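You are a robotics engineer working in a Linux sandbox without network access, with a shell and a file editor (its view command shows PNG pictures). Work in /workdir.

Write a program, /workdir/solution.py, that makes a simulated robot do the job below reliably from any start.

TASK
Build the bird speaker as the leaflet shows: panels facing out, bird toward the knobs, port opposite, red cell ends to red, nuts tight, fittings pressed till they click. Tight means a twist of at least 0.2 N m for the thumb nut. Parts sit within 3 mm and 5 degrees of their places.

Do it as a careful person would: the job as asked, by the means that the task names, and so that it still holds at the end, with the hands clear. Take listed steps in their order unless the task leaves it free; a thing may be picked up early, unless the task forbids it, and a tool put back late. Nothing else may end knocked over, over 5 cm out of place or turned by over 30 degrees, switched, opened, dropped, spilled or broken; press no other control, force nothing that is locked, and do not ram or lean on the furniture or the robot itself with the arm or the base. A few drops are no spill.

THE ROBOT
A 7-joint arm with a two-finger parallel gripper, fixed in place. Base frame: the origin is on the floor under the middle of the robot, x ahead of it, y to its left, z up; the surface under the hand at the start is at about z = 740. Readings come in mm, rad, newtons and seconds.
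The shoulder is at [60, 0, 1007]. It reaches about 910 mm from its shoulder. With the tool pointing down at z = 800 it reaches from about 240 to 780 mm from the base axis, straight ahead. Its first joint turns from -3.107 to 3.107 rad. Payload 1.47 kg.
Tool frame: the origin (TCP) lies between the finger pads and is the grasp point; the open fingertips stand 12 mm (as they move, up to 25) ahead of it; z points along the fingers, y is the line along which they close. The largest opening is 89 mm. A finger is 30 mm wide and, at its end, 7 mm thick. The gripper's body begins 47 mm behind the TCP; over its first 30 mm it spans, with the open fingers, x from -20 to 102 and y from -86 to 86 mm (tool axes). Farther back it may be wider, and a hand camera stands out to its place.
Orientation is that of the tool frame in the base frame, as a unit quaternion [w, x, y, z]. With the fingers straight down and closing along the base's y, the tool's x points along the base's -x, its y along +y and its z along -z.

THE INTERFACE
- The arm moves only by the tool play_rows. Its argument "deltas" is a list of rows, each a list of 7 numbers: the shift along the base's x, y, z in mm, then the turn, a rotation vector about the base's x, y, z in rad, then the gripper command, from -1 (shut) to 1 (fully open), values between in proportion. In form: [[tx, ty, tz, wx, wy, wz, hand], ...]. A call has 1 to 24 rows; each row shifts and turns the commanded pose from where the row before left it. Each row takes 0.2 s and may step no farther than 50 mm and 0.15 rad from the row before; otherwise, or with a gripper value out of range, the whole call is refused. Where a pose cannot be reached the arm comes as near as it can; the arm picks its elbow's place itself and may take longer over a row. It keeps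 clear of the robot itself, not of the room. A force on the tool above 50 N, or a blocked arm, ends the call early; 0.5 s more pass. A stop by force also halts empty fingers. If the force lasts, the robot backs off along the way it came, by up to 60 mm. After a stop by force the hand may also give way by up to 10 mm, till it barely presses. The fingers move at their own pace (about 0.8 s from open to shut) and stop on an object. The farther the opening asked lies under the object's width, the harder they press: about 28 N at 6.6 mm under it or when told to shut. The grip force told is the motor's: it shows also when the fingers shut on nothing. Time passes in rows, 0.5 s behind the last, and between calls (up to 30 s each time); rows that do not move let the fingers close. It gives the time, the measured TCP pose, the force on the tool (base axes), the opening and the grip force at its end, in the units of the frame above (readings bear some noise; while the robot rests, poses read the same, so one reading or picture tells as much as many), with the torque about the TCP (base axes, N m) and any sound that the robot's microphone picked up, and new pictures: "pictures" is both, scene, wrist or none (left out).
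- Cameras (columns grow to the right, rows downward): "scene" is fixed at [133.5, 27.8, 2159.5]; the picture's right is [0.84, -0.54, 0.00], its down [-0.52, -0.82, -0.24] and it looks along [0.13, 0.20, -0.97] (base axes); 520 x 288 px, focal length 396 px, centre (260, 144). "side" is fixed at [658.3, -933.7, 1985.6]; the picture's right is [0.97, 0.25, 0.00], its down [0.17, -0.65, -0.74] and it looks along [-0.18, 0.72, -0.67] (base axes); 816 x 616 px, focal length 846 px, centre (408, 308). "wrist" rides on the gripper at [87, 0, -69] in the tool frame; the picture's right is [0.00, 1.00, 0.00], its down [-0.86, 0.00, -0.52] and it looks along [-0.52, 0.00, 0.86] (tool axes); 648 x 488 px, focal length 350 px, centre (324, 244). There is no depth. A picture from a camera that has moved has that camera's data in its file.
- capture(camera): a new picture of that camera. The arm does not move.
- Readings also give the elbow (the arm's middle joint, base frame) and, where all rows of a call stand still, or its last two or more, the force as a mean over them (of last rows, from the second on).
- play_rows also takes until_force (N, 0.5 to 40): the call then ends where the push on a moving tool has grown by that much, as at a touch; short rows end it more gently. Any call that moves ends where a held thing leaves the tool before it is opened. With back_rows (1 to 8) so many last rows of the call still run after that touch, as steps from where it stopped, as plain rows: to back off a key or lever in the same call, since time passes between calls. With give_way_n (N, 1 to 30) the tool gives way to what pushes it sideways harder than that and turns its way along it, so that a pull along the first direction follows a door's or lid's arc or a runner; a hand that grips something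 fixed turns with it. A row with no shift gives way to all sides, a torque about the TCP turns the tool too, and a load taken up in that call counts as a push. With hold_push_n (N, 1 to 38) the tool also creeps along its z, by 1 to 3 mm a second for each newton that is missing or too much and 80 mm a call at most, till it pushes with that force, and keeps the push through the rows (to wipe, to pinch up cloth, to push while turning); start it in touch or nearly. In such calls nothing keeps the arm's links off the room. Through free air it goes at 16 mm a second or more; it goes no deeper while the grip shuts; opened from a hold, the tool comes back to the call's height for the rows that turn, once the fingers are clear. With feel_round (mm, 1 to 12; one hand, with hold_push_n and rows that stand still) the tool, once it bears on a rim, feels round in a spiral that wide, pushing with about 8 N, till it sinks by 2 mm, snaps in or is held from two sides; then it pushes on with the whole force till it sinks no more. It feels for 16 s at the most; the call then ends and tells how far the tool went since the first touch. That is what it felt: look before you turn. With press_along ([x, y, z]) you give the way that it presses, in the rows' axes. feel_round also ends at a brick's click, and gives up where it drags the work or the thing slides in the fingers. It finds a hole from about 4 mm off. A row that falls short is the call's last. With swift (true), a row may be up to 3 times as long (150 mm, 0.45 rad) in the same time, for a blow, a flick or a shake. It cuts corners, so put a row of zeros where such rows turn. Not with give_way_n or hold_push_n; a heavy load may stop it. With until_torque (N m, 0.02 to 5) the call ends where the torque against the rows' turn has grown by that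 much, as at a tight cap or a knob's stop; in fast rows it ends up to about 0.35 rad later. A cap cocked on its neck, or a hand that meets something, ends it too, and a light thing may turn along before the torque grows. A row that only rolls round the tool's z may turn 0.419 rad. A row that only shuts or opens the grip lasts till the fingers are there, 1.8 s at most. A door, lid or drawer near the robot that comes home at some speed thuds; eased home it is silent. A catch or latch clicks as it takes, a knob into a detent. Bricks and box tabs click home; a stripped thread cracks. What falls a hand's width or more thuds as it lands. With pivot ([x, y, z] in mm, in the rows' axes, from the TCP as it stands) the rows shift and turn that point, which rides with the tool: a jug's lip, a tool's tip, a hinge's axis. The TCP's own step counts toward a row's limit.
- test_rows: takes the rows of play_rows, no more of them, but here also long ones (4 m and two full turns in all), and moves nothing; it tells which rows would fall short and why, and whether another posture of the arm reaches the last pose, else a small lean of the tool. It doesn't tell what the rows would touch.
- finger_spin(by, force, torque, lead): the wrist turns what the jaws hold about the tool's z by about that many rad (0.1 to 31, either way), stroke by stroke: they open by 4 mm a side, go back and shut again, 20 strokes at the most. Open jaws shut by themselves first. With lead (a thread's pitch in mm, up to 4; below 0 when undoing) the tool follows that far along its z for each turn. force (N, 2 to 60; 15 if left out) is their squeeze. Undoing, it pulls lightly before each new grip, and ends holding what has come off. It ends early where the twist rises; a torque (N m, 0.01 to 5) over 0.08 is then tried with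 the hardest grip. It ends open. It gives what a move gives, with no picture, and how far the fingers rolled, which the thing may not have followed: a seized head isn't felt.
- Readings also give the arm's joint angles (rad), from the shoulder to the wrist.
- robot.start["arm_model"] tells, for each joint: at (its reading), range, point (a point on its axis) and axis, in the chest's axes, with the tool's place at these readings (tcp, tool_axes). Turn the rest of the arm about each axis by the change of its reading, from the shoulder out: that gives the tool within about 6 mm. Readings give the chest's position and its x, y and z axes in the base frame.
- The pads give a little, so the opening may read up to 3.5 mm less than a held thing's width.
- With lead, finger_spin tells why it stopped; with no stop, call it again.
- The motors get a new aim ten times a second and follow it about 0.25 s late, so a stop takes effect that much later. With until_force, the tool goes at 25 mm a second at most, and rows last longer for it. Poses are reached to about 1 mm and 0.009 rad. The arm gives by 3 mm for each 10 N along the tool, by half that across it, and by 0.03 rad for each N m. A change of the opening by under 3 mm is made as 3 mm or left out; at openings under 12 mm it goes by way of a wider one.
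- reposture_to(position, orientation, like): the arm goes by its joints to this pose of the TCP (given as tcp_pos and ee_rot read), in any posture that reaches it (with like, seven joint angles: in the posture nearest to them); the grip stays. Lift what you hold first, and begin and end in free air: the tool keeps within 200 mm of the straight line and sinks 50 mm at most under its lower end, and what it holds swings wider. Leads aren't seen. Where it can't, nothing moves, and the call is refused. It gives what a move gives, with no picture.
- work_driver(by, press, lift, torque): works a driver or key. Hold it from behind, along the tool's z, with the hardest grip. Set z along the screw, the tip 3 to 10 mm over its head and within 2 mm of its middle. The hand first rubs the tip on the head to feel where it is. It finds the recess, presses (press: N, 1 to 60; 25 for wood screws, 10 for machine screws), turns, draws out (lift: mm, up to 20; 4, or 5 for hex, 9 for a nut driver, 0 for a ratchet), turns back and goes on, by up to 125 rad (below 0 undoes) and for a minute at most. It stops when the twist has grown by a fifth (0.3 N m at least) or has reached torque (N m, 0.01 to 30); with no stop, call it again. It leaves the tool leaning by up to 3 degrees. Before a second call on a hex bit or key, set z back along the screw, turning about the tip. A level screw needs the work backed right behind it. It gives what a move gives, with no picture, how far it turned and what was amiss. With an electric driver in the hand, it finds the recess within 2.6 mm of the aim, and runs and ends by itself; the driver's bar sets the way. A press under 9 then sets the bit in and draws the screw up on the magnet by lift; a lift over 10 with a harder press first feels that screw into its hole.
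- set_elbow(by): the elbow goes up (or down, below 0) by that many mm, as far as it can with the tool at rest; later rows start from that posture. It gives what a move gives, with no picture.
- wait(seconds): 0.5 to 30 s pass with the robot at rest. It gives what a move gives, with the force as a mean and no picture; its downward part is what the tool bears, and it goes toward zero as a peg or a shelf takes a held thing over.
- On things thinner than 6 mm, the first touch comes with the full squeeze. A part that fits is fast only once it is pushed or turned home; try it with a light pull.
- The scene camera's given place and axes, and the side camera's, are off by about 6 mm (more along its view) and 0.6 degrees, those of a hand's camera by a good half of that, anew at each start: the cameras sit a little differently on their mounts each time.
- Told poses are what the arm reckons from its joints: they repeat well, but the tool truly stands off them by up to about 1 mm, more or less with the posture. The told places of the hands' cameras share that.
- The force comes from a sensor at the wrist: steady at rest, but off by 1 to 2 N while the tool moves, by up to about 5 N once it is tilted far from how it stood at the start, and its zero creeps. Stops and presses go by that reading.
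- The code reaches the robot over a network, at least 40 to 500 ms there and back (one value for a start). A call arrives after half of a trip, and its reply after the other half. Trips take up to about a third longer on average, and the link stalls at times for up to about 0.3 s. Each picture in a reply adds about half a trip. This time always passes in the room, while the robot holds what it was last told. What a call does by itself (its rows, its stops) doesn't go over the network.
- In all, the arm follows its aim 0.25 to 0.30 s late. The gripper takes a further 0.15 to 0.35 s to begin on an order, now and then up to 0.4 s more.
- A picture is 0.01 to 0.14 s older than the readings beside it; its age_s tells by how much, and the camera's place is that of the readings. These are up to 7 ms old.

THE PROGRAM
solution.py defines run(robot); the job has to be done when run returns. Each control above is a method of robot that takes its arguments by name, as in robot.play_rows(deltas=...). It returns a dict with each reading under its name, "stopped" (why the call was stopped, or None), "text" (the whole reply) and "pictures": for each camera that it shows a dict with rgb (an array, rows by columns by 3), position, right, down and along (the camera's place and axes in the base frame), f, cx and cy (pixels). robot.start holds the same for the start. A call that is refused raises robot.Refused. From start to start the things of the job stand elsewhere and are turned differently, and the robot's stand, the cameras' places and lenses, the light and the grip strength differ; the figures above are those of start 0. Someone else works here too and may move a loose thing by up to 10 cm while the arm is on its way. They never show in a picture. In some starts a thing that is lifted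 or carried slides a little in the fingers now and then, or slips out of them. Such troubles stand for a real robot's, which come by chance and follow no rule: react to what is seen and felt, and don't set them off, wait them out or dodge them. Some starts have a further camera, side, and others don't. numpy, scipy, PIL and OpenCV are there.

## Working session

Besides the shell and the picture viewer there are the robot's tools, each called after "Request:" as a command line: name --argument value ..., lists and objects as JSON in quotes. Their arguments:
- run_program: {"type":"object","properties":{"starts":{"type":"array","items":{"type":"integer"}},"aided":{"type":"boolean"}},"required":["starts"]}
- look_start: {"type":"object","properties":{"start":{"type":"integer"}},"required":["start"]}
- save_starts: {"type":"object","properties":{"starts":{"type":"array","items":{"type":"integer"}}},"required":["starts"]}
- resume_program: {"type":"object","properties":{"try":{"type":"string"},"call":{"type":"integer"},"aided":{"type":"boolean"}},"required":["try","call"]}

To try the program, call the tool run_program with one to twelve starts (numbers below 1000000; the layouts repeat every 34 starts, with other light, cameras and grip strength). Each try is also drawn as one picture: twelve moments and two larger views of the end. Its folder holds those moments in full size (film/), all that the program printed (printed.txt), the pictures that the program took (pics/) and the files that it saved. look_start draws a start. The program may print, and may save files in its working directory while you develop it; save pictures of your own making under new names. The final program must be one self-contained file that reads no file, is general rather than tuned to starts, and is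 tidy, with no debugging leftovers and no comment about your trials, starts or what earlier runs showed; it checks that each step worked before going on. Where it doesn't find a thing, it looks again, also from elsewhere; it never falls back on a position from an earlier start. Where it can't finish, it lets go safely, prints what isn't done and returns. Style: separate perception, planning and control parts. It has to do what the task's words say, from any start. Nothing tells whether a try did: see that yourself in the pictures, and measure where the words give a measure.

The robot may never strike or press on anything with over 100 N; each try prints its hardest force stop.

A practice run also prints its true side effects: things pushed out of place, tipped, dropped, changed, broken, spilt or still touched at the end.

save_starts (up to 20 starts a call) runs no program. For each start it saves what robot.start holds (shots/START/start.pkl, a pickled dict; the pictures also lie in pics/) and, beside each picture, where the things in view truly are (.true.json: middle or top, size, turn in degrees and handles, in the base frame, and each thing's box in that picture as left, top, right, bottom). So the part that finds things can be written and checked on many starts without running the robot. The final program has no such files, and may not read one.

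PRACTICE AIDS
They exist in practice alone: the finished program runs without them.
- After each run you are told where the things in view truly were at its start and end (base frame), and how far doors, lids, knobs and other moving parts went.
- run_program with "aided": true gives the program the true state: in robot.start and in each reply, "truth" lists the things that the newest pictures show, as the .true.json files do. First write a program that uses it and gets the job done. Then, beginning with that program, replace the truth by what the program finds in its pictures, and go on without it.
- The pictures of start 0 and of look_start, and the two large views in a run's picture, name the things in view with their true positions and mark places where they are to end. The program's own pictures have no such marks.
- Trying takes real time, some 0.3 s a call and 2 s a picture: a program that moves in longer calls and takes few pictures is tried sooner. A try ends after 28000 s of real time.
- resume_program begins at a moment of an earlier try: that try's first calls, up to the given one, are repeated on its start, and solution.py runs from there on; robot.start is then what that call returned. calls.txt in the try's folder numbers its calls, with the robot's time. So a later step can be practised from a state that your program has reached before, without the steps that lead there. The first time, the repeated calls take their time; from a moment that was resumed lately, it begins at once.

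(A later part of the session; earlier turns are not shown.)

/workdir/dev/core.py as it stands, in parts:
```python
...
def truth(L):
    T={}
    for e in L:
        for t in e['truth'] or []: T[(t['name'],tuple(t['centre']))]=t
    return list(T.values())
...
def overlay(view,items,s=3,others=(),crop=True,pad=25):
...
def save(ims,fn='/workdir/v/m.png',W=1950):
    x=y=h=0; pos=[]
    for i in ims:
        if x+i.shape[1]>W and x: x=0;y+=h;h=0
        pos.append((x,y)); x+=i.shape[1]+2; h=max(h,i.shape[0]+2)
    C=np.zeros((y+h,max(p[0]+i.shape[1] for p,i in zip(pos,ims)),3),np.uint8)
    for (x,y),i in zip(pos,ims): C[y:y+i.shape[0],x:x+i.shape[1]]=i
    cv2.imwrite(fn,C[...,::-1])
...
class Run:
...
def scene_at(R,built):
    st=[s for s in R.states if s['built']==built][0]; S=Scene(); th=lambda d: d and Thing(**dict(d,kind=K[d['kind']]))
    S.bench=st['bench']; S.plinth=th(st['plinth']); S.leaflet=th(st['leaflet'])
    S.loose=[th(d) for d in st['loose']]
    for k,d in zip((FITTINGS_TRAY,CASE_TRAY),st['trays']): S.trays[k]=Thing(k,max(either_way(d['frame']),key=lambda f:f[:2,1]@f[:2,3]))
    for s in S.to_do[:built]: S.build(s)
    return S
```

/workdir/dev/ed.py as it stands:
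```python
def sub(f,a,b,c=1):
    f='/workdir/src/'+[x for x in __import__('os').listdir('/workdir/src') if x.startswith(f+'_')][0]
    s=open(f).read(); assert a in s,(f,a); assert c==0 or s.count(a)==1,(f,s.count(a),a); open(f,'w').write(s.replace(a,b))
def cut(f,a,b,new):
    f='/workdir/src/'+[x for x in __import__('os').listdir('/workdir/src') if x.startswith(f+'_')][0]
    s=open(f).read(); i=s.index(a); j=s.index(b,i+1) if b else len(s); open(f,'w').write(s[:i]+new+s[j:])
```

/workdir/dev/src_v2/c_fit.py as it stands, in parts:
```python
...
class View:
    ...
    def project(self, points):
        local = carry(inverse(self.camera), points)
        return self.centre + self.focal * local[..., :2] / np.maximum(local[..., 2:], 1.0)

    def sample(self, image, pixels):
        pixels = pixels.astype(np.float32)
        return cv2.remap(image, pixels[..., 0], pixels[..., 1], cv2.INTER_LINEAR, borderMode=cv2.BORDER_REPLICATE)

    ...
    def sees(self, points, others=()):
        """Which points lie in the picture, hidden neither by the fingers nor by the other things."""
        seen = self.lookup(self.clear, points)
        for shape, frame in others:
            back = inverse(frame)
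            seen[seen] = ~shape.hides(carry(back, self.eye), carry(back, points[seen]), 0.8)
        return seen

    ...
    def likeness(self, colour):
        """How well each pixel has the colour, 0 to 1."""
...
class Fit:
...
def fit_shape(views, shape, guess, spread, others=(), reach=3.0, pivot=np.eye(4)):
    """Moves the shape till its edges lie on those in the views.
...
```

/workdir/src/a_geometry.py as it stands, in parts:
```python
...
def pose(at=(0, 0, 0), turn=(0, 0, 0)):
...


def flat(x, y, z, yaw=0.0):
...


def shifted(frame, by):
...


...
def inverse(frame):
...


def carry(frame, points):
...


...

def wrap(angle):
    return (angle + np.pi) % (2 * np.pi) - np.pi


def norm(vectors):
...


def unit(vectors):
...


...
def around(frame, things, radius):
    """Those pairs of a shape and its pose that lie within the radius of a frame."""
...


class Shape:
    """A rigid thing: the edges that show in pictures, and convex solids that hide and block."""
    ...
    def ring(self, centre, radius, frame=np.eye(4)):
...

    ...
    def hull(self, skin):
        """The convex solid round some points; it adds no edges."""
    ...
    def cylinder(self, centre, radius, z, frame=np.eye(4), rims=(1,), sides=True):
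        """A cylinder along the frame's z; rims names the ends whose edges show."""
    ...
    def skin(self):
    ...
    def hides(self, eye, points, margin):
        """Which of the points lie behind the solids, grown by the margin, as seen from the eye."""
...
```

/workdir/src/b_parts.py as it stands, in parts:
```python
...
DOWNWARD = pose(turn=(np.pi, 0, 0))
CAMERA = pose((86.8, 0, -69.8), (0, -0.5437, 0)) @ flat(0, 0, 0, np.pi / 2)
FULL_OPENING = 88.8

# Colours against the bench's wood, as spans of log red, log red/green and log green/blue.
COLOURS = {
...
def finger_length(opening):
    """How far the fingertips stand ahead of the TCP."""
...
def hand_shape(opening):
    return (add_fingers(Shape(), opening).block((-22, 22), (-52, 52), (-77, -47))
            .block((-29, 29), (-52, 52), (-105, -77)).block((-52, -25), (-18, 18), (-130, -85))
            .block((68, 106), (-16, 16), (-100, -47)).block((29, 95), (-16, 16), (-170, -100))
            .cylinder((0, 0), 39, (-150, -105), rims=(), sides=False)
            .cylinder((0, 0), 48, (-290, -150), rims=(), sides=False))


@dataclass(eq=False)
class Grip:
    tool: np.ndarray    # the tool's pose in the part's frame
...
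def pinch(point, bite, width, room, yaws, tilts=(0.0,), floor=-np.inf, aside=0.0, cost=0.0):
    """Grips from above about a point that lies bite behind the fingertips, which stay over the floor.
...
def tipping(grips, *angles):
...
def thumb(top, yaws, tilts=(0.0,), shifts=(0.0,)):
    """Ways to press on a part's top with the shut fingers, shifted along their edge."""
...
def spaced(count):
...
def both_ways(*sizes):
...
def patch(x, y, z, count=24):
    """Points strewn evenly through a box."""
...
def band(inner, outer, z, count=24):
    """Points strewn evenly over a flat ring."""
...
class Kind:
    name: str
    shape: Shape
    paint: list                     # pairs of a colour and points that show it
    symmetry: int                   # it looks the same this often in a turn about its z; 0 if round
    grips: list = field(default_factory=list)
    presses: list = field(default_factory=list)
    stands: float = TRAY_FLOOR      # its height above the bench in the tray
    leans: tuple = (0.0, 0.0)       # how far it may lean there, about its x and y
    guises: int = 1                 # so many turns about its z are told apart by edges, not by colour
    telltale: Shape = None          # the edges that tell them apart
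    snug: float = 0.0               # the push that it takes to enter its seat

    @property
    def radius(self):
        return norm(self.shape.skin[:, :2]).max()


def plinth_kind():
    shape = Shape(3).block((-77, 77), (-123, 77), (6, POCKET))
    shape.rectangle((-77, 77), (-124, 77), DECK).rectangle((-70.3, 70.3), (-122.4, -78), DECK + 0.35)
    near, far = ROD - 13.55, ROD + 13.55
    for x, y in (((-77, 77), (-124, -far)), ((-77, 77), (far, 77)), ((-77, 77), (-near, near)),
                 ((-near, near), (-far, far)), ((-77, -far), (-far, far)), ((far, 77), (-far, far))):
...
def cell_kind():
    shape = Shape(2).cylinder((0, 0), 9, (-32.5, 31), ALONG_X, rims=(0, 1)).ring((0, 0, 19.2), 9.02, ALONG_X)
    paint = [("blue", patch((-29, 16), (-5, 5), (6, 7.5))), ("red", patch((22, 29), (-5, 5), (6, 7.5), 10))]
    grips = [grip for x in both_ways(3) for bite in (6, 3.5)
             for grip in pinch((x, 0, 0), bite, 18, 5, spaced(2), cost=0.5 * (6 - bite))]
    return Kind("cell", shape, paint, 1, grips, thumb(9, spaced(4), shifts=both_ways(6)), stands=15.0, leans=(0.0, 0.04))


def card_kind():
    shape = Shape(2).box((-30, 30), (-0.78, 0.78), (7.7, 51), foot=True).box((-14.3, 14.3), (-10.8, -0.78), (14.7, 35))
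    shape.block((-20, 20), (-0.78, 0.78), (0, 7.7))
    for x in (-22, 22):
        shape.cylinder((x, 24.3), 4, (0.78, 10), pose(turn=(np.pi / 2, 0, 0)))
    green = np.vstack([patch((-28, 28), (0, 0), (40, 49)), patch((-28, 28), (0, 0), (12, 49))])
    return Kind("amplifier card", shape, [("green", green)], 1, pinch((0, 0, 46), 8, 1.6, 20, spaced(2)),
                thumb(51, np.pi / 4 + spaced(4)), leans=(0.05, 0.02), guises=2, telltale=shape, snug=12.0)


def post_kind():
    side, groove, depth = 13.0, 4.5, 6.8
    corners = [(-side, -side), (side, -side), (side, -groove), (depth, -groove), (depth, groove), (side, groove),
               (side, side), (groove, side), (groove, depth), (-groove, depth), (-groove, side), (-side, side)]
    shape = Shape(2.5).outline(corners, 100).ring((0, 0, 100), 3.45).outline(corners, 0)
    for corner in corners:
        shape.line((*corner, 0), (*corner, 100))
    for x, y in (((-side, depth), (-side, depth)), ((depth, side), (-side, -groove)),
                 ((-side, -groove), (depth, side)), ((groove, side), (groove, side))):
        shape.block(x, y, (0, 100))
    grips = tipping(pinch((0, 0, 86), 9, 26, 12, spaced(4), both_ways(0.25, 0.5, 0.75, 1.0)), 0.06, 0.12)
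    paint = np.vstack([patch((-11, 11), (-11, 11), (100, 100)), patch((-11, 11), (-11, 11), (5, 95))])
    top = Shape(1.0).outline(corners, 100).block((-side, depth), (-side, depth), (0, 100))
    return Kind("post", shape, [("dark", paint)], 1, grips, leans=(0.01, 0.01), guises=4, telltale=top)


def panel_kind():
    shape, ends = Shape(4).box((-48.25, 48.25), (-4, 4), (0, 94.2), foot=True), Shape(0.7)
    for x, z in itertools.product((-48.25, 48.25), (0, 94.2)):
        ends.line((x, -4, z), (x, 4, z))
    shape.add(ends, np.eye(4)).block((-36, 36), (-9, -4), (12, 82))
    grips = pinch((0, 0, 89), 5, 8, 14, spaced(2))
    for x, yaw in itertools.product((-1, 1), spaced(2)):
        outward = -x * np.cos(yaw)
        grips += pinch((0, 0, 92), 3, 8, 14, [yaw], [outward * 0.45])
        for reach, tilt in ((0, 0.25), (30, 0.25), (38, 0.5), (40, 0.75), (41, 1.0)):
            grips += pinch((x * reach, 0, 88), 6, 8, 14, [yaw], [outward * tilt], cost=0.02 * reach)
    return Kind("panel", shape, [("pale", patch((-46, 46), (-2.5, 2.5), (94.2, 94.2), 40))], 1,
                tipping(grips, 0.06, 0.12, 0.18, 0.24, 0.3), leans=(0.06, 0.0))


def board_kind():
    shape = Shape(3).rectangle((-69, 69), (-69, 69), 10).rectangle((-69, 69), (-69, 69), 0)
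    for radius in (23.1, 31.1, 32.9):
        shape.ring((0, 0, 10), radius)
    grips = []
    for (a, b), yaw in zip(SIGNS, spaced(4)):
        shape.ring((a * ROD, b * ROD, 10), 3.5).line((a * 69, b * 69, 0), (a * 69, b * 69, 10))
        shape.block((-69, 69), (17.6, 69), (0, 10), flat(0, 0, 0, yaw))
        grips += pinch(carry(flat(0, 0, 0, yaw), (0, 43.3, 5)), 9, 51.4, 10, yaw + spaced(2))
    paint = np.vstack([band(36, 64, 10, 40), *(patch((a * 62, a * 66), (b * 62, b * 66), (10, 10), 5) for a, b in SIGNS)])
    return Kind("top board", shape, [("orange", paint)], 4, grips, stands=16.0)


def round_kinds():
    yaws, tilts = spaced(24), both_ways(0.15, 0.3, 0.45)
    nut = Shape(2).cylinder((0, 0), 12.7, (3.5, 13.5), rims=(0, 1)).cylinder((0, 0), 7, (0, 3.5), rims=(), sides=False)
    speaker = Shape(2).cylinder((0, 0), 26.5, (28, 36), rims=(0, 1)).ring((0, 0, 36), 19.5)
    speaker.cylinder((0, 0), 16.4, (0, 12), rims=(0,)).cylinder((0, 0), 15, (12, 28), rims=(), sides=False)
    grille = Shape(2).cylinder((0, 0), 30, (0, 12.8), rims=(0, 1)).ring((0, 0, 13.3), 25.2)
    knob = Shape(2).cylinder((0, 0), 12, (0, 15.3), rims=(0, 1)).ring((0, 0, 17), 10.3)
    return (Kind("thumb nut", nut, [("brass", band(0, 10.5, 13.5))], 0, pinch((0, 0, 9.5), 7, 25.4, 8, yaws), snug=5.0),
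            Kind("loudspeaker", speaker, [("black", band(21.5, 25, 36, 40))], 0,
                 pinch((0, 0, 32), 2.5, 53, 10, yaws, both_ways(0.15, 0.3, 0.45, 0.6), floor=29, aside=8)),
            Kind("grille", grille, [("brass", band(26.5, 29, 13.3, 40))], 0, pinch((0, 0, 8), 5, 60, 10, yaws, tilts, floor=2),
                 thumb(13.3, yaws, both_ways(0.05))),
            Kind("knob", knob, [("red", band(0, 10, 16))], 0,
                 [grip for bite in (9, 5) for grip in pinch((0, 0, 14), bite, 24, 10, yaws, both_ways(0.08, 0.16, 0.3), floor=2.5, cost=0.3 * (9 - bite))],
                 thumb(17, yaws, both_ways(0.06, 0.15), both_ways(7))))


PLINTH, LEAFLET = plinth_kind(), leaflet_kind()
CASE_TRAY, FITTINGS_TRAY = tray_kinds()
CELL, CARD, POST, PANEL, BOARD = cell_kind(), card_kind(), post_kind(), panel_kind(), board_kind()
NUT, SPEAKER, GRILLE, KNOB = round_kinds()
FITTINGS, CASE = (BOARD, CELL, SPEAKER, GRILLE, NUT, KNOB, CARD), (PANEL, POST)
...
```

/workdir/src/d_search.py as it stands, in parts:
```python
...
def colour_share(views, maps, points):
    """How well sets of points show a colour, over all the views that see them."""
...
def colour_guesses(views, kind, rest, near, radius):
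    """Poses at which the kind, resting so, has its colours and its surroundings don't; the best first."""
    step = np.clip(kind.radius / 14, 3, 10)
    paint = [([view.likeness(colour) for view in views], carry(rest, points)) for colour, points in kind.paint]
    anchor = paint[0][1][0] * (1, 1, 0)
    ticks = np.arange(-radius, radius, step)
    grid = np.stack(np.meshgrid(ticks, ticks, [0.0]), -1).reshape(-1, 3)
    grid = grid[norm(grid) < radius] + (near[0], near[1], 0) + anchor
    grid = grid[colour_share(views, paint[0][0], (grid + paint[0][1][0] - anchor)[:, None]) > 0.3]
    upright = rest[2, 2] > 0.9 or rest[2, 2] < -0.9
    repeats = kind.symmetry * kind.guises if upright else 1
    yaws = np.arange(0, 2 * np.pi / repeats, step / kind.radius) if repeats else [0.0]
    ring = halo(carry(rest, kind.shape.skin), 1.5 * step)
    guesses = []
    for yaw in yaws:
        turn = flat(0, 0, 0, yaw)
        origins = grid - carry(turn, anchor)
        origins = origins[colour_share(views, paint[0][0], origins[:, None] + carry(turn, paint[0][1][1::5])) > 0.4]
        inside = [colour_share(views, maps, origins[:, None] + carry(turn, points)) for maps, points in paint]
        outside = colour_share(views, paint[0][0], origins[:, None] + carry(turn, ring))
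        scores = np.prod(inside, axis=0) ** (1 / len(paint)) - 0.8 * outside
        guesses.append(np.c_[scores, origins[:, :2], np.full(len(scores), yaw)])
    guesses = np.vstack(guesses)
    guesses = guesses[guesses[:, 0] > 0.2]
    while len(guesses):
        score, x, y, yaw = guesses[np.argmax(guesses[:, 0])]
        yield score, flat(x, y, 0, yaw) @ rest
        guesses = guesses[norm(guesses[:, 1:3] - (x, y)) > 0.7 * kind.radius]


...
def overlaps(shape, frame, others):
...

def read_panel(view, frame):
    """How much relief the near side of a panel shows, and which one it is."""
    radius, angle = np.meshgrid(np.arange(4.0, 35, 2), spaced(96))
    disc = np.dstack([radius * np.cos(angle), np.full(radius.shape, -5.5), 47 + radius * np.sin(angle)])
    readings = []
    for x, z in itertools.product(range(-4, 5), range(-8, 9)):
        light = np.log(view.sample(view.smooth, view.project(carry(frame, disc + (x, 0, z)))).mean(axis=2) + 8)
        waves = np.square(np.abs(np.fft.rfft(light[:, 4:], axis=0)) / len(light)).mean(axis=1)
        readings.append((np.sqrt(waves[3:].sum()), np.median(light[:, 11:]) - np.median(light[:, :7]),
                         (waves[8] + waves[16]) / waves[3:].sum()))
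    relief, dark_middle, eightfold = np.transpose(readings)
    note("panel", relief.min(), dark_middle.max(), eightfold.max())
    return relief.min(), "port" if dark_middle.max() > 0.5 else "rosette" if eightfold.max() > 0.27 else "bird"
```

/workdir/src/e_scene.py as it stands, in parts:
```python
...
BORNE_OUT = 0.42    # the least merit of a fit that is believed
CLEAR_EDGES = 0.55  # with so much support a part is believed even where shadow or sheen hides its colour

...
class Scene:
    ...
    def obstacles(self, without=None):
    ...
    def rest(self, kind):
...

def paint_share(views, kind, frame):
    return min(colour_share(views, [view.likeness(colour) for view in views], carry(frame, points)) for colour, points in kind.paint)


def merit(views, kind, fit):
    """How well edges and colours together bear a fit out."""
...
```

View /workdir/v/m.png

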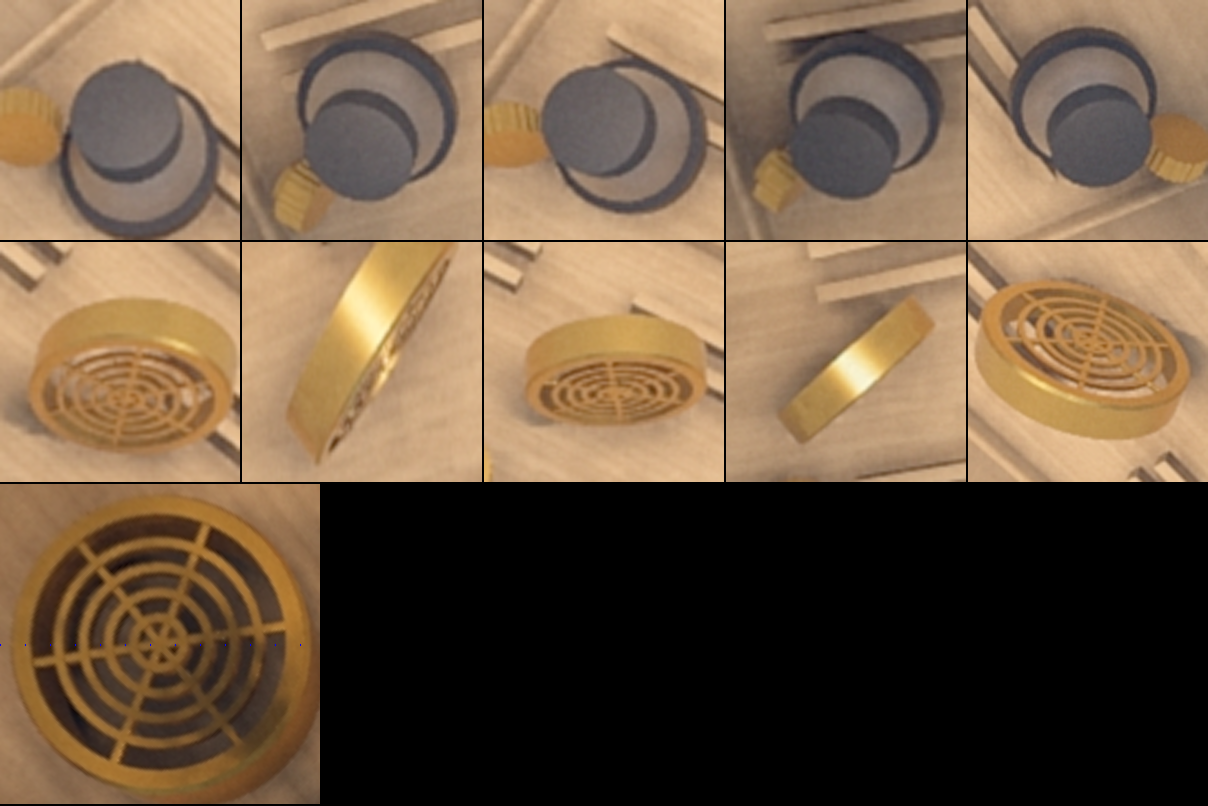

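```bash
cd /workdir && cat > /tmp/e3.py <<'E'
exec(open('/workdir/dev/ed.py').read())
sub('b','''    snug: float = 0.0               # the push that it takes to enter its seat

    @property
    def radius(self):
        return norm(self.shape.skin[:, :2]).max()
''','''    snug: float = 0.0               # the push that it takes to enter its seat
    fall: Fall = None

    @property
    def radius(self):
        return norm(self.shape.skin[:, :2]).max()

    def lying(self, turn, floor):
        """Its pose when it is turned so and lies on a floor, with its middle over the origin."""
        frame = turn @ pose(np.negative(self.fall.middle))
        return shifted(frame, (floor - carry(frame, self.shape.skin)[:, 2].min()) * Z)
''')
sub('b','''@dataclass(eq=False)
class Kind:''','''def tilts_about(axis, most):
    return [pose(turn=angle * axis) for angle in np.arange(0, most + 0.1, np.pi / 8)]


def all_round(point, width, yaws, bites, asides=both_ways(4, 8, 11)):
    """Grips on a point from all round the line along which the fingers close."""
    return [Grip(flat(*point, yaw) @ DOWNWARD @ pose(turn=pitch * Y) @ pose((aside, 0, bite - finger_length(width))),
                 width, 14, 0.5 * (bites[0] - bite) + 0.1 * abs(aside))
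            for yaw, pitch, bite, aside in itertools.product(yaws, spaced(48), bites, asides)]


@dataclass(eq=False)
class Fall:
    """What it takes to find a part that has fallen, and to set it upright again."""
    middle: tuple
    paint: list         # colours that it shows from any side
    turns: list         # the ways in which it may lie
    grips: list = field(default_factory=list)
    steady: float = 0.3     # it rights itself from so much of a lean
    mark: tuple = None      # two sets of points on one of its ends, and how far their colours differ at least


@dataclass(eq=False)
class Kind:''')
sub('b','''    return Kind("cell", shape, paint, 1, grips, thumb(9, spaced(4), shifts=both_ways(6)), stands=15.0, leans=(0.0, 0.04))''',
'''    inside = [("blue", patch((-29, 16), (-4, 4), (-4, 4))), ("red", patch((23, 28), (-4, 4), (-4, 4), 10))]
    fall = Fall((0, 0, 0), inside, tilts_about(Y, np.pi / 2) + tilts_about(-Y, np.pi / 2)[1:], all_round((0, 0, 0), 18, spaced(2), (9, 6, 3)))
    return Kind("cell", shape, paint, 1, grips, thumb(9, spaced(4), shifts=both_ways(6)), stands=15.0, leans=(0.0, 0.04), fall=fall)''')
sub('b','''    return Kind("amplifier card", shape, [("green", green)], 1, pinch((0, 0, 46), 8, 1.6, 20, spaced(2)),
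                thumb(51, np.pi / 4 + spaced(4)), leans=(0.05, 0.02), guises=2, telltale=shape, snug=12.0)''',
'''    fall = Fall((0, 0, 27), [("green", green)], tilts_about(X, np.pi / 2) + tilts_about(-X, np.pi / 2)[1:],
                all_round((0, 0, 30), 60, np.pi / 2 + spaced(2), (6, 3, 0, -3)), steady=0.0)
    return Kind("amplifier card", shape, [("green", green)], 1, pinch((0, 0, 46), 8, 1.6, 20, spaced(2)),
                thumb(51, np.pi / 4 + spaced(4)), leans=(0.05, 0.02), guises=2, telltale=shape, snug=12.0, fall=fall)''')
sub('b','''    return Kind("post", shape, [("dark", paint)], 1, grips, leans=(0.01, 0.01), guises=4, telltale=top)''',
'''    fall = Fall((0, 0, 50), [("dark", patch((-8, 8), (-8, 8), (4, 96), 48))], tilts_about(Y, np.pi / 2),
                all_round((0, 0, 50), 26, spaced(2), (9, 6, 3), both_ways(5)), steady=0.0)
    return Kind("post", shape, [("dark", paint)], 1, grips, leans=(0.01, 0.01), guises=4, telltale=top, fall=fall)''')
sub('b','''    return Kind("panel", shape, [("pale", patch((-46, 46), (-2.5, 2.5), (94.2, 94.2), 40))], 1,
                tipping(grips, 0.06, 0.12, 0.18, 0.24, 0.3), leans=(0.06, 0.0))''',
'''    fall = Fall((0, 0, 47.1), [("pale", patch((-45, 45), (0, 0), (3, 91), 60))], tilts_about(-X, np.pi / 2), steady=0.0)
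    return Kind("panel", shape, [("pale", patch((-46, 46), (-2.5, 2.5), (94.2, 94.2), 40))], 1,
                tipping(grips, 0.06, 0.12, 0.18, 0.24, 0.3), leans=(0.06, 0.0), fall=fall)''')
sub('b','''    return Kind("top board", shape, [("orange", paint)], 4, grips, stands=16.0)''',
'''    fall = Fall((0, 0, 5), [("orange", paint)], tilts_about(X, np.pi / 4))
    return Kind("top board", shape, [("orange", paint)], 4, grips, stands=16.0, fall=fall)''')
cut('b','def round_kinds():','PLINTH, LEAFLET = ','''def round_fall(height, width, paint, mark=None):
    return Fall((0, 0, height), paint, tilts_about(Y, np.pi), all_round((0, 0, height), width, spaced(2), (6, 4, 2, 0.5)), mark=mark)


def bore_mark():
    return band(0, 1.8, -0.3, 8), band(4.4, 6, -0.3, 16), 0.3


def nut_kind():
    shape = Shape(2).cylinder((0, 0), 12.7, (3.5, 13.5), rims=(0, 1)).cylinder((0, 0), 7, (0, 3.5), rims=(0,), sides=False)
    return Kind("thumb nut", shape, [("brass", band(0, 10.5, 13.5))], 0, pinch((0, 0, 9.5), 7, 25.4, 8, spaced(24)), snug=5.0,
                fall=round_fall(8.5, 25.4, [("brass", band(5, 10.5, 8.5))], bore_mark()))


def speaker_kind():
    shape = Shape(2).cylinder((0, 0), 26.5, (28, 36), rims=(0, 1)).ring((0, 0, 36), 19.5)
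    shape.cylinder((0, 0), 16.4, (0, 12), rims=(0, 1)).cylinder((0, 0), 15, (12, 28), rims=(), sides=False)
    grips = pinch((0, 0, 32), 2.5, 53, 10, spaced(24), both_ways(0.15, 0.3, 0.45, 0.6), floor=29, aside=8)
    inside = np.vstack([band(0, 13, 5), band(23, 25, 32)])
    return Kind("loudspeaker", shape, [("black", band(21.5, 25, 36, 40))], 0, grips, fall=round_fall(32, 53, [("black", inside)]))


def grille_kind():
    shape = Shape(2).cylinder((0, 0), 30, (0, 12.8), rims=(0, 1)).ring((0, 0, 13.3), 25.2)
    bars, gaps = (np.vstack([band(radius + shift, radius + shift, 13.1) for radius in (10, 15, 20)]) for shift in (0, 2.5))
    return Kind("grille", shape, [("brass", band(26.5, 29, 13.3, 40))], 0,
                pinch((0, 0, 8), 5, 60, 10, spaced(24), both_ways(0.15, 0.3, 0.45), floor=2), thumb(13.3, spaced(24), both_ways(0.05)),
                fall=round_fall(6.4, 60, [("brass", band(27, 29, 6.4, 40))], (bars, gaps, 0.07)))


def knob_kind():
    shape = Shape(2).cylinder((0, 0), 12, (0, 15.3), rims=(0, 1)).ring((0, 0, 17), 10.3)
    grips = [grip for bite in (9, 5) for grip in
             pinch((0, 0, 14), bite, 24, 10, spaced(24), both_ways(0.08, 0.16, 0.3), floor=2.5, cost=0.3 * (9 - bite))]
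    return Kind("knob", shape, [("red", band(0, 10, 16))], 0, grips, thumb(17, spaced(24), both_ways(0.06, 0.15), both_ways(7)),
                fall=round_fall(8.3, 24, [("red", band(4, 9, 8.3))], bore_mark()))


''')
sub('b','NUT, SPEAKER, GRILLE, KNOB = round_kinds()','NUT, SPEAKER, GRILLE, KNOB = nut_kind(), speaker_kind(), grille_kind(), knob_kind()')
sub('b','''            .cylinder((0, 0), 48, (-290, -150), rims=(), sides=False))
''','''            .cylinder((0, 0), 48, (-290, -150), rims=(), sides=False)
            .hull([(radius * np.cos(angle), radius * np.sin(angle), rise - WRIST) for angle in spaced(10)
                   for radius, rise in ((100, 50), (130, 15), (130, -15), (100, -50))]))
''')
sub('b','FULL_OPENING = 88.8\n','FULL_OPENING = 88.8\nWRIST = 247.0                               # so far behind the TCP the wrist stands out to one side\n')
sub('a','def wrap(angle):','''def tilt_of(frame):
    return np.arccos(np.clip(frame[2, 2], -1, 1))


def wrap(angle):''')
# search
sub('d','''    step = np.clip(kind.radius / 14, 3, 10)
''','''    size = norm(carry(rest, kind.shape.skin)[:, :2]).max()
    step = np.clip(size / 14, 3, 10)
''')
sub('d','''    upright = rest[2, 2] > 0.9 or rest[2, 2] < -0.9
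    repeats = kind.symmetry * kind.guises if upright else 1
    yaws = np.arange(0, 2 * np.pi / repeats, step / kind.radius) if repeats else [0.0]''','''    repeats = kind.symmetry * kind.guises if abs(rest[2, 2]) > 0.99 else 1
    yaws = np.arange(0, 2 * np.pi / repeats, step / size) if repeats else [0.0]''')
sub('d','> 0.7 * kind.radius]','> 0.7 * size]')
sub('d','def read_panel(','''def fit_loose(views, kind, guess, others, shift=2.0, turn=0.04):
    """Fits a part that may lie anyhow."""
    return fit_shape(views, kind.shape, guess, [shift] * 3 + [turn] * 3, others, max(0.8 * shift, 3), pose(kind.fall.middle))


def mark_evidence(views, kind, frame):
    """Above 0 if the views show the mark on a part's one end, below 0 if they should and don't."""
    *sets, least = kind.fall.mark
    evidence = []
    for view in views:
        eye = carry(inverse(frame), view.eye)
        if abs(unit(eye)[2]) > 0.3 and not kind.shape.hides(eye, sets[0][:1], 0).any() and view.sees(carry(frame, sets[0])).all():
            first, second = (view.sample(view.tones, view.project(carry(frame, points))[None])[0].mean(axis=0) for points in sets)
            evidence.append(norm(first - second) - least)
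    return np.mean(evidence) if evidence else 0.0


def end_for_end(kind, frame):
    middle = pose(kind.fall.middle)
    return frame @ middle @ DOWNWARD @ inverse(middle)


def levelled(kind, frame):
    """A round part's pose, turned about its own axis so that its y lies level."""
    if kind is CELL:
        return frame @ pose(turn=-np.arctan2(frame[2, 1], frame[2, 2]) * X)
    return frame if kind.symmetry else frame @ flat(0, 0, 0, np.arctan2(frame[2, 1], frame[2, 0]))


def fallen_guesses(views, kind, floors, near, radius, others):
    """Poses at which a part shows its colours, however it lies; the best first."""
    anyhow, guesses = replace(kind, paint=kind.fall.paint, guises=1), []
    for turn, floor in itertools.product(kind.fall.turns, floors):
        found = itertools.islice(colour_guesses(views, anyhow, kind.lying(turn, floor), near, radius), 8)
        guesses += itertools.islice((entry for entry in found if not overlaps(kind.shape, entry[1], others)), 2)
    return [guess for _, guess in sorted(guesses, key=lambda entry: -entry[0])]


def fit_fallen(views, kind, guess, others):
    close = around(guess, others, 350)
    fit = fit_loose(views, kind, fit_loose(views, kind, guess, close, 6, 0.25).frame, close, 3, 0.12)
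    if kind.fall.mark:
        frame = max(fit.frame, end_for_end(kind, fit.frame), key=lambda frame: mark_evidence(views, kind, frame))
        fit = fit_loose(views, kind, frame, close)
    return Fit(levelled(kind, fit.frame), fit.support)


def read_panel(''')
sub('e','''def paint_share(views, kind, frame):
    return min(colour_share(views, [view.likeness(colour) for view in views], carry(frame, points)) for colour, points in kind.paint)
''','''def paint_share(views, kind, frame):
    paint = kind.paint if tilt_of(frame) < UPRIGHT else kind.fall.paint
    return min(colour_share(views, [view.likeness(colour) for view in views], carry(frame, points)) for colour, points in paint)
''')
sub('e','CLEAR_EDGES = 0.55','UPRIGHT = 0.3       # a part that leans less is taken as it stands\nCLEAR_EDGES = 0.55')
E
python3 /tmp/e3.py
cat > /tmp/q8.py <<'E'
exec(open('/workdir/dev/core.py').read())
R=Run('025_start0'); R0=Run('021_start0'); R.mount=R0.mount; ks=sorted(R.f)[-12:]; S=scene_at(R0,12); S.loose=[]
T=[t for t in R.truth[-1][1] if t[0][:4] in('smal','bras','wood','thum')]; KN={'smal':SPEAKER,'bras':GRILLE,'wood':KNOB,'thum':NUT}; ims=[]
V=[R.view(n) for n in ks[3:6]]; V0=[R.view(n) for n in ks[:3]]
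for t in T:
    k=KN[t[0][:4]]; t0=time.time(); c=np.array(t[1:4]); W=V if carry(inverse(S.trays[CASE_TRAY].frame),c)[1]>-30 else V0
    G=fallen_guesses(W,k,[S.bench+5],c,25,S.obstacles()); t1=time.time()
    F=sorted([fit_fallen(W,k,g,S.obstacles()) for g in G[:12]],key=lambda f:-merit(W,k,f))
    print(t,len(G),'%.1f %.1fs'%(t1-t0,time.time()-t1))
    for f in F[:3]: print('    m%.2f s%.2f'%(merit(W,k,f),f.support),carry(f.frame,np.mean(k.shape.bounds,0)).round(1),'tilt %.0f'%np.degrees(tilt_of(f.frame)),'%.2f'%mark_evidence(W,k,f.frame) if k.fall.mark else '','%.2f'%mark_evidence(W,k,end_for_end(k,f.frame)) if k.fall.mark else '')
    if F: ims+=[overlay(v,[(k.shape,F[0].frame)],3,pad=15) for v in W[:2]]
save(ims,W=1300)
E
python3 /tmp/q8.py
```

```text
('small lou', 83.0, 623.0, 769.0, 168.0, 168) 18 2.2 0.7s
    m0.85 s0.59 [ 83.  620.5 770.8] tilt 169  
    m0.85 s0.59 [ 83.  620.5 771. ] tilt 169  
    m0.71 s0.49 [ 80.7 621.  766. ] tilt 153  
('brass gri', 210.0, 607.0, 776.0, -15.0, 90) 12 1.4 1.1s
    m0.86 s0.70 [212.1 603.9 774.1] tilt 90 0.07 0.00
    m0.53 s0.46 [210.7 608.1 774.2] tilt 82 0.00 0.00
    m0.53 s0.49 [224.4 600.3 780.6] tilt 90 0.00 -0.04
('wooden kn', 139.0, 515.0, 754.0, 135.0, 180) 18 0.8 0.8s
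    m0.78 s0.55 [141.1 511.2 752.9] tilt 178 0.53 0.00
    m0.77 s0.54 [141.5 511.4 753.7] tilt 174 0.56 0.00
    m0.73 s0.50 [141.9 510.5 757.9] tilt 161 0.51 0.00
('wooden kn', 182.0, 513.0, 758.0, -20.0, 86) 18 0.7 0.8s
    m0.87 s0.60 [181.7 510.  756.2] tilt 82 0.00 0.00
    m0.83 s0.57 [182.5 510.4 762.1] tilt 76 0.00 -0.28
    m0.75 s0.51 [181.5 511.  754.1] tilt 75 0.00 -0.17
('thumb nut', 46.0, 637.0, 758.0, 3.0, 83) 18 0.7 0.6s
    m0.52 s0.39 [ 40.1 636.1 754.8] tilt 74 0.00 0.00
    m0.48 s0.43 [ 42.1 635.8 754.1] tilt 86 0.00 -0.21
    m0.44 s0.38 [ 36.3 635.4 757.1] tilt 95 0.00 -0.19
('thumb nut', 109.0, 536.0, 753.0, 149.0, 0) 18 0.7 0.7s
    m0.71 s0.56 [110.  532.3 756.4] tilt 10 0.00 -0.29
    m0.70 s0.55 [109.9 532.3 756.3] tilt 9 0.00 -0.29
    m0.70 s0.55 [110.  532.3 756.6] tilt 11 0.00 -0.29
('thumb nut', 151.0, 596.0, 753.0, -165.0, 0) 18 0.7 0.7s
    m0.92 s0.63 [149.1 593.3 754. ] tilt 13 0.00 -0.29
    m0.92 s0.63 [149.1 593.7 753.7] tilt 13 0.00 -0.29
    m0.91 s0.62 [149.4 593.5 753. ] tilt 8 0.00 -0.29
('thumb nut', 15.0, 542.0, 753.0, 46.0, 180) 18 0.7 0.6s
    m0.72 s0.50 [ 17.5 537.4 749.7] tilt 40 0.00 -0.07
    m0.71 s0.50 [ 15.6 539.3 753.7] tilt 38 0.00 -0.22
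    m0.69 s0.51 [ 14.2 537.3 748.2] tilt 169 0.13 0.00
```

```bash
cd /workdir && wc -l src/*.py && ls dev && ls
```

```text
   244 src/a_geometry.py
   395 src/b_parts.py
   200 src/c_fit.py
   179 src/d_search.py
   191 src/e_scene.py
   209 src/f_plan.py
   160 src/g_arm.py
   165 src/h_look.py
   403 src/i_job.py
  2146 total
build.py
core.py
e1.py
e2.py
e3.py
e4.py
e5.py
ed.py
lg.sh
m_parts.py
m_plinth.py
m_plinth2.py
mo.py
mont.py
mounts.pkl
mounts2.pkl
mv.py
ov.py
pa.py
plan_all.py
pv.py
rect.py
rp.sh
sl.py
src_v1
src_v2
t1.py
t10.py
t2.py
t3.py
t4.py
t5.py
t6.py
t7.py
t8.py
t9.py
tr.sh
tt.py
wrap.py
x1.py
x2.py
x3.py
xlib.py
dev
pics
runs
shots
solution.py
src
start0
v
```

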